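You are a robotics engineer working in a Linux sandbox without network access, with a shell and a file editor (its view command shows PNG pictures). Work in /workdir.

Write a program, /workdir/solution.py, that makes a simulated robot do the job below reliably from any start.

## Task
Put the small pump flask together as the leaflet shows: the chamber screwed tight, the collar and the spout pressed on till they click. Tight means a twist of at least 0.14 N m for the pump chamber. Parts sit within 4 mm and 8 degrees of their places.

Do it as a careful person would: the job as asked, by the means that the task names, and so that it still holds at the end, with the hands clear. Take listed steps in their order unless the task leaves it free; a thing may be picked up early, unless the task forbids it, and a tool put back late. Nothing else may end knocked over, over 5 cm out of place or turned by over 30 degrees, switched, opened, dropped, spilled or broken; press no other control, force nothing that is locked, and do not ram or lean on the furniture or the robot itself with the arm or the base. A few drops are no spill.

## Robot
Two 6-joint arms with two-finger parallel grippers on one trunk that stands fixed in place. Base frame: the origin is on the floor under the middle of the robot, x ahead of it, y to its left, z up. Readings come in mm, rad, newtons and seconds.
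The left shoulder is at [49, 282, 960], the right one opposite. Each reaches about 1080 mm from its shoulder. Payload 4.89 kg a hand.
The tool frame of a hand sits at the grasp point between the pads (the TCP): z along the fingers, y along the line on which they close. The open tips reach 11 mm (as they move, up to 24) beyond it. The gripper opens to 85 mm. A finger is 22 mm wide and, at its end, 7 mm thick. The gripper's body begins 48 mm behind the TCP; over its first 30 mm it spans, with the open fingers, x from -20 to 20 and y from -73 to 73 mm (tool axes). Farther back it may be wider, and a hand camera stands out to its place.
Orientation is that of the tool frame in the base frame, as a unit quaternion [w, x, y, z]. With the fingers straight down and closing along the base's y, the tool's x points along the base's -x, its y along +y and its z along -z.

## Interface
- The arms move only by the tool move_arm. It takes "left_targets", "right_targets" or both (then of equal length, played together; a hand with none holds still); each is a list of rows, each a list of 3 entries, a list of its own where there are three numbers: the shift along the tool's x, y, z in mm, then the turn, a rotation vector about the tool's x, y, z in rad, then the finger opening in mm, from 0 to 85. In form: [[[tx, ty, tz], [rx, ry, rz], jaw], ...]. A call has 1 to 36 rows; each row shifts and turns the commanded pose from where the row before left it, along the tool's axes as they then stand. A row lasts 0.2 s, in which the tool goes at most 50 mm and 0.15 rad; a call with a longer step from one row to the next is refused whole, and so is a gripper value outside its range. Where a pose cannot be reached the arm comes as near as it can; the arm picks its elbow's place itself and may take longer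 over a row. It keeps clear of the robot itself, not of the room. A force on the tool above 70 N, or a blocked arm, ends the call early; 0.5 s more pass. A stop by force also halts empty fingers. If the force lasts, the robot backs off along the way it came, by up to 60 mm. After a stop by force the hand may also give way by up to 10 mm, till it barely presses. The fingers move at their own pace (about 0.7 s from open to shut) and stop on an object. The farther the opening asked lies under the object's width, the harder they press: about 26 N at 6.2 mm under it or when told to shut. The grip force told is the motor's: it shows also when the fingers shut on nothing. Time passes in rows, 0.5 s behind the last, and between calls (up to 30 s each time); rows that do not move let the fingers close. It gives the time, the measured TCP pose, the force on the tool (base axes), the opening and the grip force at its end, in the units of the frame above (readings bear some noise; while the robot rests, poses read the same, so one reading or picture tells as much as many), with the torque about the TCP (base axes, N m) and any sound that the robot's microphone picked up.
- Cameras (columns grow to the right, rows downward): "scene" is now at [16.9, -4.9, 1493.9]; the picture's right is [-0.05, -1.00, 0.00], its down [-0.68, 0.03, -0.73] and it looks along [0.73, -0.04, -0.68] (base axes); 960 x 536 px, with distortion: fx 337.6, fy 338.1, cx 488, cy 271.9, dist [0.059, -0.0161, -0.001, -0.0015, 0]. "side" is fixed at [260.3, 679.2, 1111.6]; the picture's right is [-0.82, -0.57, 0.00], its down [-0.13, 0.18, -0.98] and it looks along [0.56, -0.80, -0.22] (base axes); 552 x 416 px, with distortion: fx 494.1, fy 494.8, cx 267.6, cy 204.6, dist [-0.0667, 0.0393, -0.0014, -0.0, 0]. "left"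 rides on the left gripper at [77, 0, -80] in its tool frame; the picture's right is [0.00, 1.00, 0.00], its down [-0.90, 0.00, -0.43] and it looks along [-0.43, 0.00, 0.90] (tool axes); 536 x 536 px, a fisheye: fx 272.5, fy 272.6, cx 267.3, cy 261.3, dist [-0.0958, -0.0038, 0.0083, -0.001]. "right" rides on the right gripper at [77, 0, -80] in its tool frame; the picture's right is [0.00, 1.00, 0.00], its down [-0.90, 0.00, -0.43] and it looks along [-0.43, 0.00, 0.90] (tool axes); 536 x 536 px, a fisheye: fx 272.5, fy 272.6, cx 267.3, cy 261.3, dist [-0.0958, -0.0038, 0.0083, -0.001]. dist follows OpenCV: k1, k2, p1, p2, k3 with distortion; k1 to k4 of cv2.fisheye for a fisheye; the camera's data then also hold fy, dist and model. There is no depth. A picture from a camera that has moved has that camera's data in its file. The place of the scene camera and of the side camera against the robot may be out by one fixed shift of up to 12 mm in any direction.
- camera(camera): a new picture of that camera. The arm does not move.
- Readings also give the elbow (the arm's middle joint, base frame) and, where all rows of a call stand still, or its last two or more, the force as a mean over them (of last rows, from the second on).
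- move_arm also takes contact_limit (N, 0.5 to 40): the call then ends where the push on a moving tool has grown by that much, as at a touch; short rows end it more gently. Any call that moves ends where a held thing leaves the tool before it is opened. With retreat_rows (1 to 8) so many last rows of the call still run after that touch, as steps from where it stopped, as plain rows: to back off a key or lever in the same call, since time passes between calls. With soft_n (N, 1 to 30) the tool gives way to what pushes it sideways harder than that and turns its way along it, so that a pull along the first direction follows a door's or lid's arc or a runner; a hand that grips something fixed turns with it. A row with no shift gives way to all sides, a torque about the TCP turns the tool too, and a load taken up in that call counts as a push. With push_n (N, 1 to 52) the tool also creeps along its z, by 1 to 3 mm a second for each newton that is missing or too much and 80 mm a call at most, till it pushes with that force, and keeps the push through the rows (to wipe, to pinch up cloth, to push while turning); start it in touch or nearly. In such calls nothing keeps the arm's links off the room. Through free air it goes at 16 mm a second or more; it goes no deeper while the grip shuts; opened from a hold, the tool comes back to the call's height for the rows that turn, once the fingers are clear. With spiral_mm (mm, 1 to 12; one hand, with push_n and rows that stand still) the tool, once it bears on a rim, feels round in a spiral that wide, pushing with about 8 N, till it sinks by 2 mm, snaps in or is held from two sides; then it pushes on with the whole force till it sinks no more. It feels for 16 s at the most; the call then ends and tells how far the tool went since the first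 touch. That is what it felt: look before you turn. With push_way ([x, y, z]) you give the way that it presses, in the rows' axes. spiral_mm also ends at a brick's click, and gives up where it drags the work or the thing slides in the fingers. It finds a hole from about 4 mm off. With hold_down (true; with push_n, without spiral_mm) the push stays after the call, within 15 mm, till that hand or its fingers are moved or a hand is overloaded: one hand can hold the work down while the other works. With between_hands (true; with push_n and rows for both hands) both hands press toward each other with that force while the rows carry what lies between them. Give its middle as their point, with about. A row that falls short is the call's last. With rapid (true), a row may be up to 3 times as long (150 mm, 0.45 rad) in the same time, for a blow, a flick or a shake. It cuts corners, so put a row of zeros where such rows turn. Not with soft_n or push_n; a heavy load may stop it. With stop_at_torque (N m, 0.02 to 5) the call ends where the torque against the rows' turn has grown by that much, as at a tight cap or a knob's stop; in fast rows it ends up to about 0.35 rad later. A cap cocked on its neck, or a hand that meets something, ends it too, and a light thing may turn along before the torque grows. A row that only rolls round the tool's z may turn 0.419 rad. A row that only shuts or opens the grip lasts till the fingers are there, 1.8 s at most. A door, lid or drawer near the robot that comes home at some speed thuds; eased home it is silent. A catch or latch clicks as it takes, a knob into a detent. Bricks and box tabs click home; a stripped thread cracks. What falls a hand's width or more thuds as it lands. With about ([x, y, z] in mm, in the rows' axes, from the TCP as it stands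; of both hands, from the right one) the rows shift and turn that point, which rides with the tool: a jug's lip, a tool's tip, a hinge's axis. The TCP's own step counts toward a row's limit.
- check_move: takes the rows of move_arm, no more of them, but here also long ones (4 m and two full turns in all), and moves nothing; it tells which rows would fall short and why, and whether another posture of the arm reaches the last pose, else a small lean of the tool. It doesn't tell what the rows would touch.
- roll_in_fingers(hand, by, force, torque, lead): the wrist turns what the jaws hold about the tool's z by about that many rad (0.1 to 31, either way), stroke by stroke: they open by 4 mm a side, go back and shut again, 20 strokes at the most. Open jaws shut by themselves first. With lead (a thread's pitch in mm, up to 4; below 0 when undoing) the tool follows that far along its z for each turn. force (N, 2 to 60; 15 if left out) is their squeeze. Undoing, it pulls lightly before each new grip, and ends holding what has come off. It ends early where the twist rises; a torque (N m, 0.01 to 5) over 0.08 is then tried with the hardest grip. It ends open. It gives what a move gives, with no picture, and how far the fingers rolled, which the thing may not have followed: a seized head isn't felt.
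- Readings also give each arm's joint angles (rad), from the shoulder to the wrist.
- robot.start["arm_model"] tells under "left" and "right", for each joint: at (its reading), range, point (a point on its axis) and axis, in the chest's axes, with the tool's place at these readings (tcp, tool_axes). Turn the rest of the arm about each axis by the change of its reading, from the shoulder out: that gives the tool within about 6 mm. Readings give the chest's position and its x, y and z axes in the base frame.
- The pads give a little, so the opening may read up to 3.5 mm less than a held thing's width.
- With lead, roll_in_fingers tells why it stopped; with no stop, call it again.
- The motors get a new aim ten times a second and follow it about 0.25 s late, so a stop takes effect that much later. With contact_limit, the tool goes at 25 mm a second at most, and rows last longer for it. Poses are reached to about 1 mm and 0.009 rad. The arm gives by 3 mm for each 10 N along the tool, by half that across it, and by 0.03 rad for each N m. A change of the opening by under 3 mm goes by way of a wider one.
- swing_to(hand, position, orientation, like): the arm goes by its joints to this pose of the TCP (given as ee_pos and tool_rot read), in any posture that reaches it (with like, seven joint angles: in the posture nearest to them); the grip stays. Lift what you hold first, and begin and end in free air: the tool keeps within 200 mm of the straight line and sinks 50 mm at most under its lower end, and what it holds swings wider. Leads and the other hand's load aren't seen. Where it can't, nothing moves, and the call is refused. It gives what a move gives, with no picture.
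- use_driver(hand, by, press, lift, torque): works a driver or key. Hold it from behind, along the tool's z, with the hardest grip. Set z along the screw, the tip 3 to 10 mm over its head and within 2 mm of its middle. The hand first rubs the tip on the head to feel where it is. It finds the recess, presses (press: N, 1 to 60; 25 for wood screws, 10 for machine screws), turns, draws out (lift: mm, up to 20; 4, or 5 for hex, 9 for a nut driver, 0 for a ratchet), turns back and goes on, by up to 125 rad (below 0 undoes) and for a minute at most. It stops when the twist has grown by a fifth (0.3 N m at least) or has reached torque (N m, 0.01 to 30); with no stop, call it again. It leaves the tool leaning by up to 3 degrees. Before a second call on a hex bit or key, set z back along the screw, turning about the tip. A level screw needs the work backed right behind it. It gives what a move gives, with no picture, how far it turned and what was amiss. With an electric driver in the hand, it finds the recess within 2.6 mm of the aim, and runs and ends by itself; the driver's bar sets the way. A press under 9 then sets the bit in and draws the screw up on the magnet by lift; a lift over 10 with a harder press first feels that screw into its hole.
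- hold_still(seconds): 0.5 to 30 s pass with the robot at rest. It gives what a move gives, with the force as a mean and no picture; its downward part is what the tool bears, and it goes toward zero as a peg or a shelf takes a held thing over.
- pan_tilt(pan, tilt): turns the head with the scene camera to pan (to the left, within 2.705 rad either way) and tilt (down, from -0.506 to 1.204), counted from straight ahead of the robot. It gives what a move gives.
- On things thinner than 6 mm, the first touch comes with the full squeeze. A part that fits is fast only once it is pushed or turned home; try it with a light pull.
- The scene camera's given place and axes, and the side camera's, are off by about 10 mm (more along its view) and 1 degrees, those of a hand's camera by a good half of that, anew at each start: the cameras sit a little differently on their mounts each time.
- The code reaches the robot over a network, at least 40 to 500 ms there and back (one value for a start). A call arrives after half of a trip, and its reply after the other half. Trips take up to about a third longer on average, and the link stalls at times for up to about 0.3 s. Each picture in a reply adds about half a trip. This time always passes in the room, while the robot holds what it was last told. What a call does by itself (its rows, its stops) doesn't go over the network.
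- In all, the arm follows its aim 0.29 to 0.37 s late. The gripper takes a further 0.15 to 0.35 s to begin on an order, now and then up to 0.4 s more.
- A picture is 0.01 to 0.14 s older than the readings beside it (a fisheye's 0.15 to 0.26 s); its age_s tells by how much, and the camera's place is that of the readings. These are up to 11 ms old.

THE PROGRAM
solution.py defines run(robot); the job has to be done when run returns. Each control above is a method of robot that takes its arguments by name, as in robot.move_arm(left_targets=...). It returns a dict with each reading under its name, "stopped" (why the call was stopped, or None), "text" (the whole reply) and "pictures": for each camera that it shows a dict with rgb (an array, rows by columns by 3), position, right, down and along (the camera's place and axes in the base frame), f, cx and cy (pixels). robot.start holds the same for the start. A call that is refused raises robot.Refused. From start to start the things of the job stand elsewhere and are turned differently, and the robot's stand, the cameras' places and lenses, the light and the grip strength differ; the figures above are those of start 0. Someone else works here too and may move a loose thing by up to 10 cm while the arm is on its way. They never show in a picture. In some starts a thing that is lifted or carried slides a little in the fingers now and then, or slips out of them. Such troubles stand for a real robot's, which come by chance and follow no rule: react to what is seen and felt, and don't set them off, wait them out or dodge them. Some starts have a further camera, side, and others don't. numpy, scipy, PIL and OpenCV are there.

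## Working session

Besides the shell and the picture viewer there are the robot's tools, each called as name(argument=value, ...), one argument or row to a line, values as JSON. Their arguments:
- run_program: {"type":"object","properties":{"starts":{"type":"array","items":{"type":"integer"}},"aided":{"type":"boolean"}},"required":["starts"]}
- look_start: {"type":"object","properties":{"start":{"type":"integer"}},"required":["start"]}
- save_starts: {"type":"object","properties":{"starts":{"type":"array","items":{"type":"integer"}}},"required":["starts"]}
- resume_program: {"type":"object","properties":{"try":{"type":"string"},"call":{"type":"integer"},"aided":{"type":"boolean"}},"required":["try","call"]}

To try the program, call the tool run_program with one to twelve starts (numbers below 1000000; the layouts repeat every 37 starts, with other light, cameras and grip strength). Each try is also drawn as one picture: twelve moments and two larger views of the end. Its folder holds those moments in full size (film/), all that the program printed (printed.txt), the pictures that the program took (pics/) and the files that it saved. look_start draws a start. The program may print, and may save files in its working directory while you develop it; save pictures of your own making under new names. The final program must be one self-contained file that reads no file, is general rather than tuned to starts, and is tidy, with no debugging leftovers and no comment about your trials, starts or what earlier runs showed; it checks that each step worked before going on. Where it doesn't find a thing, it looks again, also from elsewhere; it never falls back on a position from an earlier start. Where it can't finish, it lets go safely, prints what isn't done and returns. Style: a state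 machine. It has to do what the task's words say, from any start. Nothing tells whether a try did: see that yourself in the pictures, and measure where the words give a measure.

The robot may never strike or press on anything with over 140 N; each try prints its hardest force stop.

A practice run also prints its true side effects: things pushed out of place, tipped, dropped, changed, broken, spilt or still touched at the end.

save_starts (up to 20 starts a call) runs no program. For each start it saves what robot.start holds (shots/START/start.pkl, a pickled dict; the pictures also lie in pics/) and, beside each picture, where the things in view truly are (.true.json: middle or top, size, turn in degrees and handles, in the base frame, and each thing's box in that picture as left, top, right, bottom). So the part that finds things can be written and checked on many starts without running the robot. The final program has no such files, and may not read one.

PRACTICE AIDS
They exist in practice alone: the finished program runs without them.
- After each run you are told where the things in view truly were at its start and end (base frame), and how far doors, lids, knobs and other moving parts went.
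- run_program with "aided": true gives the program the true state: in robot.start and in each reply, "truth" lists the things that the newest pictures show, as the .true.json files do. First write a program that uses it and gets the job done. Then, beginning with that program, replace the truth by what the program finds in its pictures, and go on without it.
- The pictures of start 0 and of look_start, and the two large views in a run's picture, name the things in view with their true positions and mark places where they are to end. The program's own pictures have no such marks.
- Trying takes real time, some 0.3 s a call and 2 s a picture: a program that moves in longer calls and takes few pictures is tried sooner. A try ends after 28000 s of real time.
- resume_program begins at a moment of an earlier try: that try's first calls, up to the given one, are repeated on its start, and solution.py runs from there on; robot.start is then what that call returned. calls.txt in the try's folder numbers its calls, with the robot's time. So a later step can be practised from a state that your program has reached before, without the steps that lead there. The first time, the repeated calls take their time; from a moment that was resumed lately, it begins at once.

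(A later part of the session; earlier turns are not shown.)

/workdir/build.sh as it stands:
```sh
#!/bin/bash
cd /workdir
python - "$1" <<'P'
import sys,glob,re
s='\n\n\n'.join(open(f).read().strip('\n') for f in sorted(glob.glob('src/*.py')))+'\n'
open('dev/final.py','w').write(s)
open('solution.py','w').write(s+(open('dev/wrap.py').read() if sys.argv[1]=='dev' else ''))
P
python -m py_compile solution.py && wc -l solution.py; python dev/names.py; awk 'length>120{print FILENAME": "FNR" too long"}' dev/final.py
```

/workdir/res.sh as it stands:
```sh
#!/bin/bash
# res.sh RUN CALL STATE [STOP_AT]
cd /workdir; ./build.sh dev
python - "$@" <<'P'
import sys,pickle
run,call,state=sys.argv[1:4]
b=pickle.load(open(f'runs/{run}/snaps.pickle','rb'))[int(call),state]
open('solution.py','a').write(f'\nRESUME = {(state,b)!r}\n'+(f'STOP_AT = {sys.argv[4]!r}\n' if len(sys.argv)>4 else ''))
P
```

```bash
cd /workdir && cat src/a_head.py src/f_job.py
```

```text
"""Puts the small pump flask together, part by part, in the order of its leaflet.

The things are found by matching their outlines in the pictures of the hand cameras, which
are first calibrated on the things themselves. Lengths are in mm and angles in degrees.
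"""
import copy
import itertools
import math
import re
from dataclasses import dataclass, field, replace
from functools import cached_property, lru_cache

import cv2
import numpy as np
from scipy.optimize import least_squares
from scipy.spatial.transform import Rotation

UP = np.array([0.0, 0.0, 1.0])
HALO = np.array([(math.cos(angle), math.sin(angle), 0) for angle in np.radians(range(0, 360, 24))])

# The room: this job's end of the table, as far as things are laid out on it and as far as the arms reach.
TABLE_X, TABLE_Y, TABLE_Z = (640.0, 1010.0), (-290.0, 358.0), 740.0
WITHIN_REACH_X = (640.0, 1100.0)

# The arms: where the left one starts, the lengths in its wrist, and how far its two long links reach.
SHOULDER = np.array([60.0, 420.0, 960.0])
WRIST_ASIDE, WRIST_LINK, WRIST_TO_TCP, FULL_STRETCH = 134.0, 100.0, 242.0, 814.0

# The hands. A mount is the shift and turn by which a camera sits otherwise than stated.
CAMERA_ON_TOOL = np.array([77.0, 0.0, -80.0])
CAMERA_AXES = np.array([[0.0, -0.9023, -0.4311], [1.0, 0.0, 0.0], [0.0, -0.4311, 0.9023]])
MOUNT_SPREAD = np.array([6.0, 6.0, 6.0, 0.5, 0.5, 0.5])
WIDE_OPEN = 85.0
PAD_WIDTH = 22.0
HEADROOM = 35.0

# Poses of the left hand (x, y, least z, yaw, pitch); the right hand's are their mirror images.
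PARKING = (600, 330, 1060, 0, 10)
LOOKOUTS = (((740, 235, 1050, 0, 0), (810, 170, 960, 60, 5), (800, 145, 960, -20, 20), (810, 105, 960, -90, 5)),
            ((760, 60, 1020, -20, 0), (850, 230, 990, -70, 10), (730, 170, 960, 30, 0), (930, 220, 1000, 0, 40)))

# The things in the order of the search, plainest first, with the least score that counts as a find.
LEAST_SCORE = {"flask": 0.2, "plunger": 0.42, "gasket": 0.36, "valve": 0.25, "bellows": 0.28, "chamber": 0.23,
               "collar": 0.25, "siphon": 0.22, "spout": 0.2, "spring": 0.18}
PLAIN_PARTS = ("plunger", "gasket", "valve", "bellows", "chamber", "collar")
HOLDER_LIFT = {"siphon": 14.0, "valve": 7.0}
WOOD_TINT = (1, 0, -1)
PEG_RADIUS = 43.5

# Pushes that seat a part: the force in N, and whether the hand feels round for the opening.
LIGHT_PUSHES = ((4, False), (6, True))
FIRM_PUSHES = ((14, True), (14, False))
THREAD_PITCH = 3.0
MOST_TURNING = 1500
AIMED_TWIST, LEAST_TWIST = 0.26, 0.19   # N m; tight is 0.14


@dataclass(frozen=True)
class Part:
    """A step of the leaflet. Entry, bears and seat are heights of the part's foot over the flask's."""
    name: str
    width: float    # between the fingers
    bite: float     # height of the finger tips over its foot
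    entry: float    # where it begins to need its true place
    bears: float    # where the hand feels it come to bear
    seat: float     # where it sits in the end
    fastening: str = ""
    doubt: float = 3.0   # how far it may slide in the fingers unseen


PARTS = (Part("gasket", 48, 8.5, 154, 146.5, 144),
         Part("siphon", 16, 136, 42, 30, 30, doubt=6),
         Part("chamber", 58, 29, 162, 150.4, 143, "screw"),
         Part("valve", 14, 12, 176, 167, 167, doubt=5.5),
         Part("spring", 24, 23, 186, 166.3, 166, doubt=6.5),
         Part("bellows", 49, 28, 201, 167.5, 166),
         Part("plunger", 40, 12, 206, 202.3, 202),
         Part("collar", 58, 8, 226, 192, 192, "click"),
         Part("spout", 21, 9, 152, 140, 140, "click"))

# The turns from upright in which a fallen part can come to lie.
ON_SIDE, ON_HEAD = (0, 90, 0), (0, 180, 0)
FALLEN_TURNS = {"gasket": [ON_HEAD], "siphon": [(0, 82, 0)], "chamber": [ON_SIDE, ON_HEAD],
                "valve": [ON_SIDE, ON_HEAD], "spring": [ON_SIDE], "bellows": [ON_SIDE],
                "plunger": [(0, 104, 0), ON_HEAD], "collar": [ON_SIDE, ON_HEAD],
                "spout": [(90, 0, 0), (-90, 0, 0), (180, 0, 0)]}

# Holds for shifting a part: the point to pinch and the line between the fingers. The first also serves to raise it.
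HOLDS = {"gasket": [((0, 0, -4), (0, 44, 0))],
         "siphon": [((0, 0, 145), (0, 16, 0)), ((0, 0, 85), (0, 7, 0)), ((0, 0, 45), (0, 7, 0))],
         "chamber": [((0, 0, 37), (0, 58, 0)), ((0, 0, 12), (0, 58, 0)), ((0, 0, 24.5), (0, 0, 49))],
         "valve": [((0, 0, 13.5), (0, 14, 0)), ((0, 0, 9.5), (0, 0, 19))],
         "spring": [((0, 0, 31), (0, 24, 0)), ((0, 0, 8), (0, 24, 0)), ((0, 0, 17.5), (0, 0, 35))],
         "bellows": [((0, 0, 36), (0, 49, 0)), ((0, 0, 8), (0, 49, 0)), ((0, 0, 20), (0, 0, 40))],
         "plunger": [((0, 0, 20), (0, 44, 0)), ((0, 0, 12), (0, 0, 24))],
         "collar": [((0, 0, 16), (0, 58, 0)), ((0, 0, 11), (0, 0, 22))],
         "spout": [((20, 0, 15), (61, 0, 0)), ((2, 0, 12), (0, 21, 0)), ((40, 0, 15), (0, 18, 0)),
                   ((2, 0, 11), (0, 0, 22)), ((42, 0, 11), (0, 0, 21))]}
REVERSIBLE = ("spring", "bellows")
TOPPLING_TURN = {"gasket": 105, "plunger": 118}


class Setback(Exception):
    """A step did not go as it should."""


class Slip(Setback):
    """The part has left the fingers."""


def spin(yaw):
    return Rotation.from_euler("z", yaw, degrees=True).as_matrix()


def heading(yaw):
    return spin(yaw)[:, 0]


def bearing(vector):
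    return math.degrees(math.atan2(vector[1], vector[0]))


def wrap(angle):
    return (angle + 180.0) % 360.0 - 180.0


def turned(vector):
    """The rotation matrix of a rotation vector in degrees."""
    return cv2.Rodrigues(np.radians(np.asarray(vector, float)))[0]


def tool_axes(yaw, pitch):
    """Fingers down and tipped toward the yaw by the pitch, with the camera on the near side."""
    return spin(yaw) @ turned((0, -pitch, 0)) @ np.diag([-1.0, 1.0, -1.0])


def tool_yaw(axes):
    return bearing(axes[:, 1]) - 90.0


def swung(place, axes, axis, angle):
    """A pose after a turn about the upright line through the axis point."""
    return axis + spin(angle) @ (place - axis), spin(angle) @ axes


def tip_reach(opening):
    """How far the finger tips stand out beyond the TCP at this opening."""
    return 11.0 + 0.93 * (math.sqrt(57.15 ** 2 - (opening / 2 - 4.9) ** 2) - 43.0)



# --------------------------------------------------------------------------------------
# The job

@dataclass
class Progress:
    """What has happened in the present step of the leaflet."""
    setbacks: int = 0
    fruitless_surveys: int = 0
    astray: bool = False        # the part may have fallen
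    tight: bool = False
    failed: list = field(default_factory=list)   # the tool's poses in grasps that came to nothing
    origin: Thing = None        # where the part was taken from
    spot: np.ndarray = None     # where it is likely to lie after a fall or a change of grasp
    empty: list = field(default_factory=list)    # spots where it was looked for in vain


class Job:
    """The state machine. Each state is a method that does one step and returns the next state."""
    MOST_SETBACKS = 12

    def __init__(self, robot):
        self.robot = robot
        self.sounds = []
        self.arms = [Arm(robot, side, self.sounds) for side in ("right", "left")]
        self.to_do, self.step = list(PARTS), Progress()
        self.flask_shape = SHAPES["flask"]
        self.things, self.holders = {}, {}
        self.leaflet = self.plan = None

    def run(self):
        state = self.survey
        while state:
            try:
                state = state()
            except (Setback, self.robot.Refused, ValueError) as trouble:
                print(f"{self.part.name}: {trouble}" if self.to_do else trouble)
                self.step.setbacks += 1
                if isinstance(trouble, Slip):
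                    self.note_slip()
                if state in (self.give_up, self.finish):
                    break
                state = self.recover if self.step.setbacks <= self.MOST_SETBACKS else self.give_up
        print("Not fitted: " + ", ".join(part.name for part in self.to_do) if self.to_do else "The flask is together.")

    # What is known

    @property
    def part(self):
        return self.to_do[0]

    @property
    def flask(self):
        return self.things["flask"]

    @property
    def fast(self):
        """Whether the part is fastened, if it has to be: twisted tight, or clicked and not popped off since."""
        return {"": True, "screw": self.step.tight, "click": self.sounds[-1:] not in ([], ["pop"])}[self.part.fastening]

    def on_flask(self, thing):
        return np.linalg.norm(thing.place - self.destination(self.part.bears).place) < 25

    def known(self, but=""):
        return [thing for group in (self.things, self.holders) for name, thing in group.items() if name != but]

    def in_front(self, but):
        """The known things that are tall enough to hide another."""
        return [thing for thing in self.known(but) if thing.shape.height > 35]

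    def note(self, name, thing):
        self.things[name] = thing
        if name in HOLDER_LIFT and thing.is_upright and not self.step.astray and thing.place[2] < TABLE_Z + 20:
            self.holders[name] = Thing(SHAPES[name + " holder"], thing.place - HOLDER_LIFT[name] * UP)

    def note_slip(self):
        over_flask = "flask" in self.things and math.dist(self.arm.tcp[:2], self.flask.place[:2]) < 60
        self.step.astray, self.step.spot = True, None if over_flask else self.arm.tcp

    def find_flask(self, views):
        """Looks for the flask all over the table. It may have the present part on it."""
        self.things.pop("flask", None)
        shapes = [self.flask_shape]
        if self.step.origin and SHAPES[self.part.name].is_round:
            shapes.append(self.flask_shape.topped(SHAPES[self.part.name], self.part.seat))
        poses = [Thing(shape, TABLE_Z * UP) for shape in shapes]
        found, score = best_of(views, poses, grid(TABLE_X, TABLE_Y, 4), self.in_front("flask"))
        if score > LEAST_SCORE["flask"]:
            self.note("flask", replace(found, shape=self.flask_shape))

    def find(self, name, views, places):
        """Looks for an upright part at these places; what was known of it is forgotten."""
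        self.things.pop(name, None)
        places = clear_of(places, SHAPES[name].radius, self.known(name))
        if len(places):
            found, score = search(views, standing(name), places, self.in_front(name))
            if score > LEAST_SCORE[name]:
                self.note(name, found)

    def find_astray(self, views, places, hunches=()):
        """The present part's likeliest pose and its score: in its holder, at a hunch or at a lump in the places."""
        name, empty = self.part.name, self.step.empty
        views = [view.without(self.known(name)) for view in views]
        spots = lumps(views, SHAPES[name], places, self.known(name), self.leaflet, 3 + len(empty))
        spots = [spot for spot in spots if all(math.dist(spot[:2], other[:2]) > 30 for other in empty)][:3]
        near = np.vstack([around(spot, 27, 3).reshape(-1, 3) for spot in [*hunches, *spots]])
        near = clear_of(near[on_open_table(near, self.leaflet, -5)], 6, self.known(name))
        if name not in self.holders:
            return best_of(views, [standing(name), *fallen(name)], near, self.in_front(name))
        return max(search(views, standing(name), around(self.holders[name].place, 12, 2), self.in_front(name)),
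                   best_of(views, fallen(name), near, self.in_front(name)), key=lambda find: find[1])

    def confirm(self, name, view, keep_yaw=False, others=()):
        """Finds a thing again near where it was, and tells whether it has moved."""
        before = self.things.pop(name)
        pose = Thing(before.shape.core, before.place, before.axes) if keep_yaw else before
        others = [*others, *self.in_front(name)] + ([self.arm.held] if self.arm.load else [])
        found, score = search([view], pose, around(before.heart, 55 if name == "spout" else 30, 1.5), others)
        if score < LEAST_SCORE[name]:
            raise Setback(f"the {name} is not where it was")
        if name == "spout":   # from afar, its two ends look alike
            unmoved = refined([view], before, others)
            if score_of([view], unmoved, others) * (1 + (math.dist(view.eye, before.place) / 400) ** 2) > score:
                found = unmoved
        self.note(name, replace(found, shape=before.shape))
        return found.differs(before)

    def confirm_load(self, view):
        arm = self.arm
        pinch = arm.tcp + (tip_reach(self.part.width) - 6) * arm.axes[:, 2]
        arm.hold(fit_held(view, arm.held, pinch, [self.flask]))

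    def destination(self, height):
        """The part over its place on the flask, with its foot at this height above the flask's."""
        outward = PEG_RADIUS if self.part.name == "spout" else 0.0
        return Thing(SHAPES[self.part.name], self.flask.place + self.flask.axes @ (outward, 0, height), self.flask.axes)

    # Ways through the air

    def clear_height(self):
        """The height at which the lowest point of a hand or its load passes over everything."""
        return max(TABLE_Z + self.flask_shape.height, TABLE_Z + 160, *(thing.top for thing in self.known())) + HEADROOM

    def above(self, place, load):
        """The point at or over a place at which the TCP, with this load, passes over everything."""
        hanging = max(25, np.linalg.norm(load.place) if load else 0)
        return np.append(place[:2], max(place[2], self.clear_height() + hanging))

    def travel(self, place, axes):
        """Rises over everything, then goes to the pose, or over it if it lies lower."""
        arm = self.arm
        if self.above(arm.tcp, arm.load)[2] > arm.tcp[2] + 5:
            arm.move(self.above(arm.tcp, arm.load), step=20)
        arm.move(self.above(place, arm.load), axes, rest=2)

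    def park(self):
        if not self.arm.parked:
            self.travel(*self.arm.pose(*PARKING))
            self.arm.parked = True

    def use(self, arm):
        """Gets the other arm out of this one's way."""
        for self.arm in self.arms:
            if self.arm is not arm:
                self.park()
        self.arm = arm

    def pose_over(self, height, aside=(0, 0, 0), grasp=None):
        """The tool's pose that holds the part upright over its place, or aside of it in the flask's axes."""
        arm, load = (grasp.arm, grasp.load) if grasp else (self.arm, self.arm.load)
        goal = self.destination(height).moved(self.flask.axes @ aside)
        if goal.spins:
            goal = goal.moved(0, (0, 0, arm.ahead(goal.place) - tool_yaw(load.tool_for(goal)[1])))
        return load.tool_for(goal)

    def planner(self, arm, others):
        return Planner(arm, self.part, others, self.leaflet, self.clear_height() + 25, self.step.failed)

    def choose_grasp(self):
        """The cheapest grasp of either hand for which the part and where it goes are within reach."""
< truncated lines 332-341 >
...):
                self.use(grasp.arm)
                if self.arm.can_reach(way):
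                    return grasp
        self.step.spot = None
        raise Setback("neither hand reaches it")

    def put_down(self, goal):
        """Lowers the held part onto the table till it bears, lets go and rises."""
        arm = self.arm
        if self.on_flask(goal):
            goal = goal.lying(self.planner(arm, self.known()).free_spot(goal))
        place, axes = arm.load.tool_for(goal)
        self.travel(place, axes)
        if not arm.move(place + 20 * UP, axes, step=5, contact_limit=4):
            arm.move(place - 6 * UP, axes, step=1.5, contact_limit=3)
        arm.let_go(arm.opening + 12)
        self.things[self.part.name] = goal
        arm.move(arm.tcp + 50 * UP, step=8)

    # The states

    def survey(self):
        """Looks over the table from several sides and finds the flask and the parts."""
        lookouts, views = LOOKOUTS[self.step.fruitless_surveys % len(LOOKOUTS)], {}
        self.step.fruitless_surveys += 1
        for arm in [self.arm] if self.arm.load else self.arms:
            self.use(arm)
            arm.jaw, views[arm] = 0.0 if arm.load else WIDE_OPEN, []
            for lookout in lookouts:
                self.travel(*arm.pose(*lookout))
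                views[arm].append(arm.look())
        if not all(arm.calibrated for arm in views):
            self.calibrate(views)
        every_view = sum(views.values(), [])
        self.find_flask(every_view)
        if "flask" not in self.things:
            raise Setback("the flask is nowhere to be seen")
        if self.arm.load:
            return self.carry
        self.find_parts(every_view)
        if self.part.name in self.things:
            self.step.fruitless_surveys = 0
            return self.approach
        if self.step.origin and not self.step.astray:
            return self.inspect
        self.step.astray = True
        self.step.spot = self.find_astray(every_view, grid(WITHIN_REACH_X, TABLE_Y, 4))[0].heart
        return self.examine

    def calibrate(self, views):
        """Finds how the cameras sit on the hands, from the flask and the plainest parts."""
        every_view = sum(views.values(), [])
        for view in every_view:
            view.set_mount(np.zeros(6))
        tracks = track_plain_parts(every_view)
        for arm in views:
            arm.mount = rough_mount(views[arm], tracks)
        self.things.clear()
        self.find_flask(every_view)
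        for name, track in tracks.items():
            if track:
                self.find(name, every_view, around(np.median([seen.place for seen in track.values()], 0), 30, 2.5))
        for arm in views:
            arm.mount, agreement = fine_mount(views[arm], self.things, arm.mount)
            arm.calibrated = agreement > 0.45
        if not all(arm.calibrated for arm in views):
            raise Setback("the views of a hand camera do not agree")
        self.leaflet = find_leaflet(every_view)

    def find_parts(self, views):
        """Sees which of the later parts are still where they were, and searches the table for the rest."""
        self.things.pop(self.part.name, None)
        parts = self.to_do[1:] if self.step.astray else self.to_do
        names = [name for name in LEAST_SCORE if name in [part.name for part in parts]]
        for name in names:
            if name in self.things:
                self.find(name, views, around(self.things[name].heart, 12, 2))
        for name in names:
            if name not in self.things:
                self.find(name, views, grid(TABLE_X, TABLE_Y, 2 + SHAPES[name].radius / 30))

    def examine(self):
        """Looks closely, from three sides, at the spot where the part may lie, and sees how it lies."""
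        name, spot, views = self.part.name, self.step.spot, []
        self.step.spot = None
        self.things.pop(name, None)
        self.use(self.arms[int(spot[1] > 0)])
        self.arm.jaw = WIDE_OPEN
        planner = self.planner(self.arm, self.known(name))
        for pose in planner.lookouts(spot):
            self.travel(*pose)
            self.arm.creep(*pose)
            views.append(self.arm.look())
        found, score = self.find_astray(views, around(spot, 120, 4), [spot]) if views else (None, 0)
        if score < LEAST_SCORE[name]:
            self.step.empty.append(spot)
            raise Setback("it does not lie where it was looked for")
        self.step.spot = found.heart
        if math.dist(found.heart[:2], spot[:2]) > 50:
            raise Setback("it lies farther off")
        if name in END_MARKS:
            found = right_way_round(views, found, END_MARKS[name])
        self.things[name] = min(found, found.end_for_end, key=planner.cost_of_next) if name in REVERSIBLE else found
        return self.approach

    def approach(self):
        """Chooses a grasp, goes over the part, and sees that it is still there."""
        name = self.part.name
        if name not in self.things:
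            return self.survey
        for _ in range(3):
            thing, self.plan = self.things[name], self.choose_grasp()
            self.arm.jaw = self.plan.width + (9 if self.on_flask(thing) else 14)
            self.travel(*self.plan.load.tool_for(thing))
            if not thing.is_upright or not self.confirm(name, self.arm.look()):
                return self.descend
        raise Setback("it is never where it seemed to be")

    def descend(self):
        """Comes down to just over the part, and has a close look at it unless it has just been examined."""
        thing = self.things[self.part.name]
        place, axes = self.plan.load.tool_for(thing)
        self.step.failed.append((place, axes))
        self.arm.creep(place + 55 * UP, axes)
        if thing.is_upright and self.confirm(self.part.name, self.arm.look()):
            raise Setback("it has moved")
        return self.grasp

    def grasp(self):
        """Takes the part, sees how it sits between the fingers, and lifts it out."""
        arm, thing = self.arm, self.things.pop(self.part.name)
        place, axes = self.plan.load.tool_for(thing)
        arm.creep(place + 30 * UP, axes)
        arm.creep(place, axes, step=3)
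        arm.grip(self.plan.width, 3 if thing.is_upright else 8)
        self.step.failed.pop()
        self.step.origin = thing
        view, others = arm.look(), [self.flask] if self.on_flask(thing) else []
        if thing.spins:
            thing = search([view], thing, around(thing.heart, 6, 1), others)[0]
        arm.hold(refined([view], thing, others))
        self.plan.load = arm.load
        if self.part.fastening and self.on_flask(thing):
            return self.insert
        arm.move(arm.tcp + 15 * UP, step=3, rest=2)
        if arm.force[2] < -3:
            arm.move(place, step=2)
            arm.let_go(arm.opening + 9)
            raise Setback("something heavy comes up with it")
        arm.move(arm.tcp + 45 * UP, step=10)
        return self.carry

    def carry(self):
        """Brings the part high over the flask, and sees where the flask and the part are."""
        aside = (0, 35, 0) if self.part.name == "spout" else (0, 0, 0)
        pose = self.pose_over(self.clear_height() - TABLE_Z, aside)
        if self.plan.goal or not self.arm.can_reach([pose]):
            return self.set_down
        self.travel(*pose)
        view = self.arm.look()
        self.confirm_load(view)
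        if self.confirm("flask", view):
            raise Setback("the flask has moved")
        askew = self.arm.load.differs(self.plan.load, 8) or self.on_flask(self.step.origin) or self.plan.insertions > 1
        return self.set_down if askew and self.part.name not in HOLDER_LIFT else self.aim

    def set_down(self):
        """Puts the part on the table to take it anew."""
        self.put_down(self.plan.goal or self.step.origin)
        self.step.setbacks += 1
        self.step.spot = self.things[self.part.name].heart
        if self.step.setbacks > self.MOST_SETBACKS:
            return self.give_up
        return self.examine if self.step.astray else self.approach

    def aim(self):
        """Lowers the part to just over its place, and lines it up from a close look."""
        arm, height = self.arm, self.part.entry + 6
        aside = (15, 0, 0) if self.part.name == "spout" else (0, 0, 0)
        self.travel(*self.pose_over(height, aside))
        arm.creep(*self.pose_over(height, aside))
        arm.creep(*self.pose_over(height), step=2)
        view = arm.look()
        self.confirm_load(view)
        if self.confirm("flask", view, keep_yaw=True):
            raise Setback("the flask has moved")
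        arm.creep(*self.pose_over(height - 3), step=1)
        return self.insert

    def insert(self):
        """Lowers the part till it bears, and feels for the opening if that is too high or it has to click."""
        arm, part = self.arm, self.part

        def gap():
            return arm.held.place[2] - TABLE_Z - part.bears

        def push(force, feels_round):
            spiral = {"spiral_mm": 5 if self.plan.insertions > 1 else 3} if feels_round else {}
            arm.stay(push_n=force, push_way=(-UP @ arm.axes).tolist(), **spiral)

        self.step.astray, self.step.spot = False, None
        self.plan.insertions += 1
        if not arm.move(arm.tcp + self.destination(part.seat - 9).place - arm.held.place, step=1.2, contact_limit=4):
            raise Setback("it found nothing to sit on")
        must_click, before = part.fastening == "click", math.inf
        while gap() < before - 2:
            before = gap()
            for how in FIRM_PUSHES if must_click else LIGHT_PUSHES:
                if not self.fast if must_click else gap() > 2.5:
                    push(*how)
        if must_click and self.fast:
            push(*FIRM_PUSHES[-1])
        elif gap() > part.doubt:
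            raise Setback("it did not go in")
        return self.screw if part.fastening == "screw" else self.release

    def screw(self):
        """Turns the chamber home in strokes as wide as the arm can make, till the twist rises."""
        arm, part, axis = self.arm, self.part, self.flask.place
        middle = swung(arm.tcp, arm.axes, axis, arm.ahead(axis) - tool_yaw(arm.axes))
        stroke = next((angle for angle in (120, 90, 60)
                       if arm.can_reach([swung(*middle, axis, end) for end in (angle / 2, 0, -angle / 2)])), 40)
        place, axes = swung(*middle, axis, stroke / 2)
        offset = place - axis
        for done in range(0, MOST_TURNING, stroke):
            arm.let_go(WIDE_OPEN)
            self.confirm("flask", arm.look(), keep_yaw=True, others=[self.destination(part.seat)])
            axis, sunk = self.flask.place, min(THREAD_PITCH * done / 360, part.bears - part.seat)
            arm.move(axis + offset - sunk * UP, axes)
            arm.move(axis + offset - sunk * UP, axes, rest=1)
            arm.grip(part.width)
            arm.move(arm.tcp - 3 * UP, step=2, rest=1)
            poses = [swung(arm.tcp - THREAD_PITCH * angle / 360 * UP, arm.axes, axis, -angle)
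                     for angle in range(5, stroke + 1, 5)]
            if (arm.follow(poses, stop_at_torque=0.14) or arm.twist(axis) > LEAST_TWIST) and self.tighten(axis):
                return self.release
        raise Setback("it does not come tight")

    def tighten(self, axis):
        """Presses down so that the flask stays put and turns on in small steps; tells whether the twist came."""
        arm, twists = self.arm, [0.0, 0.0]
        for angle in (0, *[-2] * 8):
            place, axes = swung(arm.tcp, arm.axes, axis, angle)
            arm.move(place + (arm.force - 12 * UP) * (0.15, 0.15, 0.45), axes, step=3, rest=2)
            twists.append(arm.twist(axis))
            if np.mean(twists[-2:]) > AIMED_TWIST:
                break
        self.step.tight = np.mean(twists[-2:]) > LEAST_TWIST
        arm.move(arm.tcp + 0.45 * max(arm.force[2], 0) * UP, step=3)
        return self.step.tight

    def release(self):
        arm = self.arm
        arm.let_go(arm.opening + 9)
        arm.move(arm.tcp + 50 * UP, step=8, rest=2)
        return self.check

    def inspect(self):
        """Goes to look for the part on the flask."""
        goal = self.destination(self.part.seat)
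        self.arm.jaw = WIDE_OPEN
        self.travel(goal.place + (self.part.bite + 70) * UP, tool_axes(self.arm.ahead(goal.place), 25))
        return self.check

    def check(self):
        """Sees that the part has stayed in its place, and goes on to the next."""
        part, view = self.part, self.arm.look()
        self.confirm("flask", view, keep_yaw=part.fastening != "screw", others=[self.destination(part.seat)])
        seated = self.destination(part.seat)
        found, score = search([view], seated, around(seated.heart, 10, 1), [self.flask])
        least = LEAST_SCORE[part.name] * (1.4 if self.step.astray else 1)
        if not (self.fast and score > 0.6 * least if part.fastening else
                score > least and not found.differs(seated, 3.2)):
            raised = max(map(self.destination, np.arange(part.seat, part.bears + 10)),
                         key=lambda pose: score_of([view], pose, [self.flask]))
            found, score = search([view], raised, around(raised.heart, 10, 1), [self.flask])
            if score > least * (1 + len(self.step.failed) / 4) and not found.differs(raised, 12, 30):
                self.things[part.name] = found
                raise Setback("it is not home")
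            print(f"{part.name}: it is not on the flask")
            self.step.astray = True
            return self.survey
        if seated.shape.is_round:
            self.flask_shape = self.flask_shape.topped(seated.shape, part.seat)
            self.note("flask", replace(self.flask, shape=self.flask_shape))
        self.to_do.pop(0)
        self.sounds.clear()
        self.step = Progress()
        return self.approach if self.to_do else self.finish

    def recover(self):
        """Gets the hand out of where it is, and takes up the step again from where it can."""
        arm, name = self.arm, self.part.name
        if arm.jaw == 0 and not arm.load:
            arm.let_go(arm.opening + 9)
        if arm.move(arm.tcp + 45 * UP, step=3, contact_limit=8) and arm.load:
            return self.release
        if "flask" not in self.things:
            return self.survey
        if arm.load:
            return self.carry
        if name in self.things and self.on_flask(self.things[name]):
            return self.approach
        if self.step.spot is not None:
            return self.examine
        return self.inspect if self.step.origin else self.survey

    def give_up(self):
        """Puts back what the hand holds."""
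        if self.arm.load:
            self.put_down(self.step.origin)
        self.arm.let_go(self.arm.opening + 9)
        return self.finish

    def finish(self):
        self.park()


def run(robot):
    Job(robot).run()
```

```bash
cd /workdir && cat src/e_arm.py; sed -n 175,200p src/f_job.py
```

```text
# --------------------------------------------------------------------------------------
# Moving

class Arm:
    """One arm with its hand and camera. Its load is the held thing, in the tool's axes."""

    def __init__(self, robot, side, sounds):
        self.robot, self.side, self.sounds = robot, side, sounds
        self.mirror = 1 if side == "left" else -1
        self.base = SHOULDER * (1, self.mirror, 1)
        self.mount, self.calibrated = np.zeros(6), False
        self.jaw, self.load, self.parked = WIDE_OPEN, None, False
        self.read(robot.start)

    def read(self, reply):
        w, x, y, z = reply[f"{self.side}_tool_rot"]
        self.axes = Rotation.from_quat([x, y, z, w]).as_matrix()
        self.tcp = np.array(reply[f"{self.side}_ee_pos"], float)
        self.force = np.array(reply.get(f"{self.side}_mean force", reply[f"{self.side}_ft_force"]), float)
        self.torque = np.array(reply[f"{self.side}_torque"], float)
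        self.opening = reply[f"{self.side}_gripper_width"]
        self.sounds.extend(re.findall("snap|click|pop", str(reply.get("heard"))))
        if self.load and (self.opening < 3 or "left the tool" in str(reply.get("stopped"))):
            self.load = None
            raise Slip("it slipped out of the fingers")

    @property
    def held(self):
        return self.load.carried(self.tcp, self.axes)

    def hold(self, thing):
        self.load = thing.seen_from(self.tcp, self.axes)

    def ahead(self, place):
        """The yaw in which the arm points when it reaches for a place."""
        return bearing(place - self.base)

    def pose(self, x, y, z, yaw, pitch):
        """A pose that is given for the left hand, as this hand takes it."""
        return np.array([x, y * self.mirror, z], float), tool_axes(yaw * self.mirror, pitch)

    def twist(self, axis):
        """The torque on the tool about an upright axis, in N m."""
        return self.torque[2] + np.cross((self.tcp - axis) / 1000, self.force)[2]

    def look(self):
        picture = self.robot.camera(camera=self.side)["pictures"][self.side]
        return View(picture, self.tcp, self.opening, self.mount)

    def line(self, start, end, step, turn_step=8.0):
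        """Poses on the straight way between two. The wrist never turns through the side where it has its stop."""
        middle = -25.0 * self.mirror
        yaws = np.array([middle + wrap(tool_yaw(axes) - middle) for _, axes in (start, end)])
        leans = [Rotation.from_matrix(axes @ tool_axes(yaw, 0).T).as_rotvec(degrees=True)
                 for (_, axes), yaw in zip((start, end), yaws)]
        count = math.ceil(max(math.dist(start[0], end[0]) / step, (np.ptp(yaws) + math.dist(*leans)) / turn_step, 1))
        between = (np.linspace(*ends, count + 1)[1:] for ends in ((start[0], end[0]), leans, yaws))
        return [(place, turned(lean) @ tool_axes(yaw, 0)) for place, lean, yaw in zip(*between)]

    def rows(self, poses):
        return [[((place - start) @ before).tolist(), Rotation.from_matrix(before.T @ axes).as_rotvec().tolist(),
                 float(self.jaw)] for (start, before), (place, axes) in zip([(self.tcp, self.axes), *poses], poses)]

    def follow(self, poses, **options):
        """Goes through the poses; tells whether one of the stops asked for in the options came first."""
        self.parked = False
        rows = self.rows(poses)
        for first in range(0, len(rows), 36):
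            reply = self.robot.move_arm(**{f"{self.side}_targets": rows[first:first + 36]}, **options)
            self.read(reply)
            if reply["stopped"] and not options:
                raise Setback("the arm was stopped on its way")
            if reply["stopped"]:
                return True
        return False

    def move(self, place, axes=None, step=30.0, rest=0, **options):
        poses = self.line((self.tcp, self.axes), (place, self.axes if axes is None else axes), step)
        return self.follow(poses + poses[-1:] * rest, **options)

    def creep(self, place, axes=None, step=5.0):
        """Goes to a pose near things, ready to stop at a touch."""
        touched = self.move(place, axes, step, rest=2, contact_limit=5)
        if math.dist(self.tcp, place) > (3.5 if touched else 8):
            raise Setback("the hand met something on its way" if touched else "the arm fell short")

    def stay(self, **options):
        return self.move(self.tcp, rest=2, **options)

    def may_reach(self, place, axes):
        """Whether the arm is long enough for a pose, well clear of the wrist's stop, itself and the parked hand."""
        wrist = place - WRIST_TO_TCP * axes[:, 2] - self.base
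        pan = bearing(wrist) + self.mirror * math.degrees(WRIST_ASIDE / math.hypot(*wrist[:2]))
        across = heading(pan + 90)
        link = np.cross(axes[:, 2], across)
        stretch = np.linalg.norm(wrist - wrist @ across * across - WRIST_LINK * link / np.linalg.norm(link))
        apart = min(math.dist((x, -self.mirror * y), PARKING[:2]) for x, y, _ in (place, self.base + wrist))
        folded = self.mirror * axes[:, 2] @ across
        return stretch < FULL_STRETCH and abs(wrap(tool_yaw(axes) - pan)) < 155 and -0.9 < folded < 0.6 and apart > 230

    def can_reach(self, poses):
        way = [pose for ends in zip([(self.tcp, self.axes), *poses], poses) for pose in self.line(*ends, 400, 60)]
        try:
            reply = self.robot.check_move(**{f"{self.side}_targets": self.rows(way)})
        except self.robot.Refused:
            return False
        return not any("fall short" in key for key in reply)

    def grip(self, width, tolerance=3):
        self.jaw = 0.0
        self.stay()
        if abs(self.opening - width) > tolerance:
            raise Setback("the fingers did not get hold of it")

    def let_go(self, opening):
        self.load, self.jaw = None, min(opening, WIDE_OPEN)
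        self.stay()


# --------------------------------------------------------------------------------------
# Choosing a grasp

@dataclass
class Grasp:
    """A way to take a part. With a goal, the part is only put down there to be taken anew."""
    arm: Arm
    load: Thing
    width: float
    cost: float
    goal: Thing = None
    insertions: int = 0


def cheapest(grasps, count):
    return sorted((grasp for grasp in grasps if grasp.cost < Planner.HOPELESS), key=lambda grasp: grasp.cost)[:count]


class Planner:
    """Lists the ways in which one arm can get at a part among other things, from above the ceiling."""
    DETOUR = 60.0
    HOPELESS = 1200.0

    def __init__(self, arm, part, others, leaflet, ceiling, failed):
        self.arm, self.part, self.others, self.leaflet = arm, part, others, leaflet
        self.ceiling, self.failed = ceiling, failed

    def cost(self, place, axes, width):
        points = place + hand_points(width + 14) @ axes.T
        if points[:, 2].min() < TABLE_Z + 1 or not all(self.arm.may_reach(np.append(place[:2], height), axes)
                                                       for height in (place[2], self.ceiling)):
            return math.inf
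        wrist = place - 250 * axes[:, 2]
        strain = abs(wrap(tool_yaw(axes) - self.arm.ahead(place))) / 10 + math.dist(wrist[:2], self.arm.base[:2]) / 20
        again = sum(100 * math.exp(-np.sum((axes - other) ** 2) / 0.3 - np.sum((place - spot) ** 2) / 900)
                    for spot, other in self.failed)
        return crowding(points, self.others) + 8 * max(15 - self.leaflet.gaps(points).min(), 0) + strain + again

    def lookouts(self, spot):
        """Poses on three sides from which the camera has a near and free view of a spot on the table."""
        spot = np.append(spot[:2], TABLE_Z + 15)

        def cost(pose):
            eye = pose[0] + pose[1] @ CAMERA_ON_TOOL
            hidden = any(other.hides(spot[None], eye)[0] for other in self.others)
            return self.cost(*pose, 70) + 200 * hidden + math.dist(eye, spot) / 2

        heights = np.arange(max(60, SHAPES[self.part.name].height + 35), 300, 45)
        sides = [[(spot + height * UP, tool_axes(self.arm.ahead(spot) + middle + turn, pitch))
                  for height in heights for turn in (-30, 0, 30) for pitch in (20, 45)] for middle in (-80, 0, 80)]
        return [pose for pose in (min(side, key=cost) for side in sides) if cost(pose) < 500]

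    def grasps(self, thing):
        """All grasps of the part: to fit it, to raise it from its side or head, or to lay it elsewhere."""
        if thing.is_upright and (thing.spins or thing.place[2] > TABLE_Z + 100):
            return self.fitting(thing)
        grasps = self.relayed([grasp for hold in HOLDS[self.part.name]
                               for grasp in self.handling(thing, hold, (-40, -20, 0, 20, 40, 55), (-15, 0, 15))], thing)
        if thing.is_upright:
            return grasps + self.fitting(thing)
        for grasp, raised in self.raising(thing):
            cannot_stand = raised.is_upright and self.part.name in HOLDER_LIFT
            grasps += [grasp] if cannot_stand else self.relayed([grasp], raised, -2 * self.DETOUR)
        return grasps

    def grasp(self, thing, tip, axes, width, extra=0):
        place = tip - tip_reach(width) * axes[:, 2]
        return Grasp(self.arm, thing.seen_from(place, axes), width, self.cost(place, axes, width) + extra)

    def fitting(self, thing):
        """Grasps of an upright part that leave room to fit it. A greater pitch reaches farther."""
        pinch, yaws = thing.place + (self.part.bite + 4) * UP, self.arm.ahead(thing.place) + np.arange(-120, 121, 15)
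        if not thing.spins:
            pinch, yaws = pinch + 4 * thing.axes[:, 0], [thing.yaw + 180]
        return [self.grasp(thing, pinch + 4 * axes[:, 2] + 0.13 * (pitch - 20) * UP, axes, self.part.width, pitch - 20)
                for pitch in (20, 30, 40) for axes in (tool_axes(yaw, pitch) for yaw in yaws)]

    def handling(self, thing, hold, pitches, skews=(0,)):
        """Grasps that only have to hold the part, with the finger tips just clear of the table."""
        pinch, span = hold
        across = np.cross(UP, thing.axes[:, 2]) if thing.shape.is_round and span[1] else thing.axes @ span
        if abs(across[2]) > max(span) / 2:
            return []
        yaws, grasps = range(0, 360, 30) if thing.spins else bearing(across) + np.array([-90, 90]), []
        for yaw, pitch, skew in itertools.product(yaws, pitches, [0] if thing.spins else skews):
            axes = tool_axes(yaw + skew, pitch)
            tip = thing.place + thing.axes @ pinch + 6 * axes[:, 2]
            tip[2] = max(tip[2], TABLE_Z + 2.5 + PAD_WIDTH / 2 * abs(axes[2, 0]))
            grasps.append(self.grasp(thing, tip, axes, max(span), max(pitch - 20, 0) + 5 * abs(skew)))
        return cheapest(grasps, 6)

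    def raising(self, thing):
        """Low grasps from which a quarter turn of the hand brings the part more upright, and the part after it.

        A flat part on its head is turned further, past its balance, so that it topples upright.
        """
        turn = TOPPLING_TURN.get(self.part.name, 90) if thing.spins else 90
        pairs = [(grasp, thing.moved(0, -turn * grasp.load.tool_for(thing)[1][:, 1]))
                 for grasp in self.handling(thing, HOLDS[self.part.name][0], [-70] if turn > 90 else [-55, -62])]
        better = [pair for pair in pairs if pair[1].axes[2, 2] > thing.axes[2, 2] + 0.5]
        return sorted(better, key=lambda pair: pair[0].cost)[:3]

    def relayed(self, grasps, thing, bonus=0):
        """These grasps, each with the turns in which it can put the thing down at a free spot to be taken anew."""
        spot, relayed = self.free_spot(thing), []
        for turn in range(0, 360, 30) if grasps else ():
            goal = thing.moved(0, (0, 0, turn)).lying(spot)
            extra = self.DETOUR + bonus + self.cost_of_next(goal) + crowding(goal.footprint[:, (0, 1, 3)], self.others)
            for grasp in grasps:
                place, axes = grasp.load.tool_for(goal)
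                cost = grasp.cost + extra + self.cost(place + 5 * UP, axes, grasp.width)
                relayed.append(replace(grasp, goal=goal, cost=cost))
        return relayed

    def cost_of_next(self, thing):
        """What the next grasp would cost that brings a part further, if it lay like this."""
        if thing.shape.is_round and thing.axes[2, 2] > 0.2:
            return 0
        grasps = self.fitting(thing) if thing.is_upright else [grasp for grasp, _ in self.raising(thing)]
        return min([math.inf, *(grasp.cost for grasp in grasps)])

    def free_spot(self, thing):
        """A place well inside the table, near the thing and far from the others."""
        margin = 55 + thing.shape.height / 2
        spots = grid((TABLE_X[0] + margin, 860), (TABLE_Y[0] + margin, 280), 15).reshape(-1, 3)
        room = np.min([gaps(spots, other) - other.shape.height / 4 for other in self.others], 0)
        way = sum(np.linalg.norm((spots - place)[:, :2], axis=1) for place in (thing.heart, self.arm.base))
        return spots[np.argmax(room.clip(None, 90) - way / 12)]
        return load.tool_for(goal)

    def planner(self, arm, others):
        return Planner(arm, self.part, others, self.leaflet, self.clear_height() + 25, self.step.failed)

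    def choose_grasp(self):
        """The cheapest grasp of either hand for which the part and where it goes are within reach."""
        thing = self.things[self.part.name]
        others = [] if self.on_flask(thing) else self.known(self.part.name)
        grasps = [grasp for arm in self.arms for grasp in self.planner(arm, others).grasps(thing)
                  if grasp.cost < Planner.HOPELESS]
        for grasp in sorted(grasps, key=lambda grasp: grasp.cost - 3 * (grasp.arm is self.arm))[:80]:
            place, axes = grasp.load.tool_for(thing)
            way = [(self.above(place, grasp.load), axes), (place, axes),
                   grasp.load.tool_for(grasp.goal) if grasp.goal else
                   self.pose_over(self.clear_height() - TABLE_Z + 12, grasp=grasp)]
            if all(grasp.arm.may_reach(*pose) for pose in way):
                self.use(grasp.arm)
                if self.arm.can_reach(way):
                    return grasp
        self.step.spot = None
        raise Setback("neither hand reaches it")

    def put_down(self, goal):
        """Lowers the held part onto the table till it bears, lets go and rises."""
        arm = self.arm
```

```bash
cd /workdir && ./res.sh 032_start185 357 approach && cat dev/wrap.py && cat dev/falls.py
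```

```text
1730 solution.py


# ======================================== development wrapper
import builtins, pickle, time, traceback
LOG = open('log.txt', 'w')
np.set_printoptions(precision=1, suppress=True, linewidth=250)
def log(*a): builtins.print(*a, file=LOG, flush=True)
class Proxy:
    def __init__(s, robot):
        s.r = robot; s.Refused = robot.Refused; s.truth = {}; s.n = 0; s.calls = 0; s.job = None; s.state = ''; s.clock = 0; s.start = s.take(dict(robot.start))
    def take(s, r):
        for x in r.pop('truth', None) or []:
            k = x['name'].split()[-1]; o = s.truth.get(k)
            if k in SHAPES:
                if o and s.job and s.job.to_do and not (k == s.job.part.name and s.state not in ('survey', 'approach', 'descend', 'none')) and (np.linalg.norm(np.subtract(o['centre'], x['centre'])) > 8 or abs(o['tilt'] - x['tilt']) > 5):
                    k in ('gasket', 'siphon', 'valve', 'spring', 'bellows', 'plunger', 'collar', 'chamber') and k not in [q.name for q in s.job.to_do] and s.truth['flask']['yaw'] is not None and s.state in ('screw', 'release') or log('NOTE [%.0f] MOVED' % s.clock, k, o['centre'], o['yaw'], '->', x['centre'], x['yaw'], x['tilt'])
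                s.truth[k] = x
        s.clock = r.get('clock', s.clock); return r
    def true(s, n):
        t = s.truth[n]; P = np.array([*t['centre'][:2], t['foot_top_z'][0]], float); yaw = 0
        if n == 'flask': P -= 18.5 * heading(t['yaw']); yaw = t['yaw'] - 90
        if n == 'spout': yaw = t['yaw'] - 90; P -= 20.5 * heading(yaw)
        return P, yaw, t['tilt']
    def move_arm(s, **k):
        s.calls += 1; r = s.take(s.r.move_arm(**k)); h = 'left' if 'left_targets' in k else 'right'
        extra = {a: b for a, b in r.items() if a == 'heard' or 'reach' in a or 'went' in a}
        w, x, y, z = r[h + '_tool_rot']; A = Rotation.from_quat([x, y, z, w]).as_matrix()
        log(f"  #{s.calls} [{r['clock']:.0f}] {h[0]} {len(k[h+'_targets'])}r", ','.join(a[:7] for a in k if 'targ' not in a), r[h + '_ee_pos'], 'y%.0f p%.0f' % (tool_yaw(A), math.degrees(math.acos(min(1, -A[2, 2])))), 'F', np.array(r.get(h + '_mean force', r[h + '_ft_force'])), 'Tz', r[h + '_torque'][2], 'w', r[h + '_gripper_width'], (r['stopped'] or '').split('): ')[-1][:40], extra or '')
        return r
    def check_move(s, **k):
        s.calls += 1; r = s.r.check_move(**k)
        if any('short' in a for a in r): log('  #%d check' % s.calls, r['text'][:110].replace('\n', ' '))
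        return r
    def hold_still(s, **k): s.calls += 1; return s.take(s.r.hold_still(**k))
    def camera(s, camera):
        s.calls += 1; r = s.take(s.r.camera(camera=camera)); s.n += 1; j = s.job
        name = '%03d_%s_%s' % (s.n, j.part.name, s.state); log('  #%d pic' % s.calls, name)
        pickle.dump(dict(r['pictures'][camera], hand=camera, truth=dict(s.truth), mount=j.arm.mount, readings={camera + '_ee_pos': j.arm.tcp, camera + '_gripper_width': j.arm.opening}, things={n: (t.place, t.axes) for n, t in j.things.items()}, held=(j.arm.held.place, j.arm.held.axes) if j.arm.load else None), open(name + '.pkl', 'wb'))
        return r
SNAPS = {}
def enc(v):
    if isinstance(v, Thing): return ('T', [n for n in SHAPES if SHAPES[n].tubes[0] == v.shape.tubes[0]][0], v.place, v.axes)
    if isinstance(v, dict): return {k: enc(x) for k, x in v.items()}
    if isinstance(v, Arm): return ('A', v.side)
    if isinstance(v, (Grasp, Progress, Leaflet)): return ('C', type(v).__name__, enc(v.__dict__))
    return v
def dec(v):
    if isinstance(v, tuple) and v and isinstance(v[0], str) and v[0] == 'T': return Thing(SHAPES[v[1]], v[2], v[3])
    if isinstance(v, dict): return {k: dec(x) for k, x in v.items()}
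    if isinstance(v, tuple) and v and isinstance(v[0], str) and v[0] == 'A': return JOB.arms[v[1] == 'left']
    if isinstance(v, tuple) and v and isinstance(v[0], str) and v[0] == 'C': return globals()[v[1]](**{k: x for k, x in dec(v[2]).items() if k in globals()[v[1]].__dataclass_fields__})
    return v
def snap(j):
    d = {k: enc(v) for k, v in j.__dict__.items() if k not in ('robot', 'arms', 'arm', 'to_do', 'flask_shape') and not callable(v)}
    return pickle.dumps(dict(d=d, arms=[{k: enc(v) for k, v in a.__dict__.items() if k != 'robot'} for a in j.arms], arm=j.arms.index(j.arm), left=len(j.to_do), truth=j.robot.truth, calls=j.robot.calls))
def unsnap(j, b):
    s = pickle.loads(b); j.__dict__.update(dec(s['d'])); j.arm = j.arms[s['arm']]; j.to_do = list(PARTS[len(PARTS) - s['left']:]); j.robot.truth = s['truth']; j.robot.calls = s['calls']
    for a, d in zip(j.arms, s['arms']): a.__dict__.update(dec(d)); a.sounds = j.sounds
    for part in PARTS[:len(PARTS) - s['left']]: j.flask_shape = j.flask_shape.topped(SHAPES[part.name], part.seat)
    j.leaflet = j.leaflet or Leaflet(np.array([955, 112, 740.]), spin(7))
    if 'flask' in j.things: j.things['flask'].shape = j.flask_shape
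def traced(name):
    f = getattr(Job, name)
    def g(j, *a):
        p = j.robot; p.state = name; part = j.part.name if j.to_do else ''; log('==', name, part, '@%d' % p.calls); t0 = time.process_time()
        SNAPS[p.calls, name] = snap(j); pickle.dump(SNAPS, open('snaps.pickle', 'wb'))
        try: return f(j, *a)
        finally:
            out = []
            for n, t in [*j.things.items(), *([(part, j.arm.held)] if j.arm.load else [])]:
                if name == 'survey' or n in ('flask', part):
                    if n in p.truth:
                        P, yaw, tilt = p.true(n); out.append('%s err %s%s%s' % (n, t.place - P, '' if t.shape.is_round else ' y%.0f' % wrap(t.yaw - yaw), ' tilt %d' % tilt if tilt else ''))
                    else: out.append('%s at %s y%.0f' % (n, t.place, t.yaw))
            if name == 'examine' and part in p.truth: out.append('TRUE %s tilt %s' % (p.truth[part]['centre'], p.truth[part]['tilt']))
            if name == 'check' and part in p.truth: out.append('TRUE %s %s flask yaw %s' % (p.true(part)[0] - p.true('flask')[0], p.truth[part]['tilt'], p.truth['flask']['yaw']))
            if name in ('survey', 'examine', 'approach', 'descend', 'grasp', 'carry', 'aim', 'check', 'set_down'): log('   ->', *out, 'cpu %.0f' % (time.process_time() - t0))
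            if name == 'survey': log('   mounts', *[a.mount for a in j.arms], 'leaflet', j.leaflet and (j.leaflet.place, round(bearing(j.leaflet.axes[:, 0]))))
    setattr(Job, name, g)
for _n in 'survey examine approach descend grasp carry set_down aim insert screw release check inspect recover give_up finish'.split():
    if hasattr(Job, _n): traced(_n)
_search = search
def search(views, thing, places, others=()):
    f, sc = _search(views, thing, places, others)
    if sys._getframe(1).f_code.co_name in ('<listcomp>', 'best_of', 'check', 'find', 'confirm', 'find_astray'): log('     seek', [n for n in SHAPES if SHAPES[n].tubes[0] == thing.shape.tubes[0]][0], '%.2f' % sc, f.place, 'y%.0f' % f.yaw, '' if f.is_upright else 'axis %s' % f.axes[:, 2])
    return f, sc
import sys
_choose = Job.choose_grasp
def choose(j):
    g = _choose(j); place, axes = g.load.tool_for(j.things[j.part.name])
    log('   plan', g.arm.side, place, 'y%.0f p%.0f' % (tool_yaw(axes), math.degrees(math.asin(-axes[2, 0]))), 'cost %.0f' % g.cost, *(['goal', g.goal.place, 'y%.0f' % g.goal.yaw, g.goal.axes[:, 2]] if g.goal else []))
    return g
Job.choose_grasp = choose
def print(*a):
    log('NOTE', *a)
    if sys.exc_info()[0] and issubclass(sys.exc_info()[0], ValueError): log('NOTE CRASH', traceback.format_exc())
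    if str(a[0]).startswith(('Not', 'The flask is')): builtins.print(*a)
def run(robot):
    p = Proxy(robot)
    if 'RESUME' in globals():
        p.start = dict(p.start); [p.start.setdefault(f'{h}_{k}', v) for h in ('left', 'right') for k, v in dict(tool_rot=[0, 0, 1, 0], ee_pos=[0, 0, 0], ft_force=[0, 0, 0], torque=[0, 0, 0], gripper_width=85).items()]
    global JOB; JOB = p.job = j = Job(p)
    if 'RESUME' in globals():
        unsnap(j, RESUME[1]); j.survey = lambda: (j.__dict__.pop('survey'), getattr(j, RESUME[0]))[1]
        if 'STOP_AT' in globals(): setattr(j, STOP_AT, lambda: None)
    try: p.job.run()
    except Exception: log('NOTE CRASH', traceback.format_exc()); raise


# ======================================== practice of recoveries (development only)
import random
DROPPED, FIRST, FOOLED = {}, {}, set()
_carry, _approach, _survey, _examine, _run = Job.carry, Job.approach, Job.survey, Job.examine, run
def next_part(j, word):
    n = j.part.name; log('RESULT', n, word, 'setbacks', j.step.setbacks, DROPPED.get(n)); builtins.print(n, word, j.step.setbacks, end='; ')
    j.to_do.pop(0); j.step = Progress(); return j.approach if j.to_do else j.finish
def approach(j):
    if not FIRST:
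        random.seed(int(j.things['flask'].place[0] * 1000)); FIRST.update(j.things)
        pick = random.sample(WHICH, min(COUNT, len(WHICH))); j.to_do = sorted([p for p in j.to_do if p.name in pick], key=lambda p: {'valve': 1, 'siphon': 2}.get(p.name, 0))
    return _approach(j)
def survey(j):
    if j.step.fruitless_surveys >= 1 and FIRST: return next_part(j, 'NOTFOUND')
    return _survey(j)
def examine(j):
    n = j.part.name
    try: nxt = _examine(j)
    finally:
        t = j.robot.truth.get(n)
        if t and DROPPED.get(n) == '?': DROPPED[n] = (t['centre'], t['tilt'])
    t = j.things[n]
    if FOOL and n not in FOOLED and n in ('chamber', 'bellows', 'collar', 'plunger', 'spout') and not abs(t.axes[2, 2]) > 0.9:
        FOOLED.add(n); log('NOTE fooled'); j.things[n] = t.moved(0, 180 * (t.axes[:, 0] if n == 'spout' else UP), t.place + t.axes @ ((20, 0, 11) if n == 'spout' else (0, 0, t.shape.height / 2)))
    return nxt
def carry(j):
    a, n = j.arm, j.part.name
    if n not in DROPPED and (not j.plan.goal or n == 'spout'):
        DROPPED[n] = '?'; pl = j.planner(a, j.known()); turn = random.uniform(*TILTS)
        if LAY:
            pose = a.held.moved(0, turn * a.axes[:, 1]); spot = pl.free_spot(pose)
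            goals = [pose.moved(0, (0, 0, k)).lying(spot).moved(LAY * UP) for k in range(0, 360, 20)]
            goals.sort(key=lambda g: pl.cost(*a.load.tool_for(g), j.part.width) + crowding(g.footprint[:, (0, 1, 3)], j.known()) + random.uniform(0, 10))
            for g in goals:
                place, axes = a.load.tool_for(g)
                if a.can_reach([(j.above(place, a.load), axes), (place, axes)]): break
            j.travel(place, axes); a.move(place, axes, step=5, contact_limit=3)
        else:
            a.move(j.above(a.tcp, a.load), step=20); a.move(a.tcp, a.axes @ turned((random.uniform(-10, 10), turn, 0)))
        a.let_go(a.opening + 14); a.move(a.tcp + 70 * UP, step=8); a.jaw = 0.0; a.stay(); raise Slip('let fall')
    return _carry(j)
def aim(j):
    a, n = j.arm, j.part.name; t = j.robot.truth[n]; P = j.robot.true(n)[0]
    word = 'OK' if t['tilt'] < 8 and np.linalg.norm(a.held.place - P) < 6 else 'BAD tilt %d err %s' % (t['tilt'], (a.held.place - P).round(1))
    j.put_down(FIRST[n]); return next_part(j, word)
def give_up(j):
    if j.arm.load: j.put_down(j.step.origin)
    j.arm.let_go(j.arm.opening + 9); j.arm.move(j.arm.tcp + 50 * UP); return next_part(j, 'GAVEUP')
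def run(robot):
    Job.carry, Job.approach, Job.survey, Job.examine, Job.aim, Job.give_up, Job.MOST_SETBACKS = carry, approach, survey, examine, aim, give_up, 7
    _run(robot)
```

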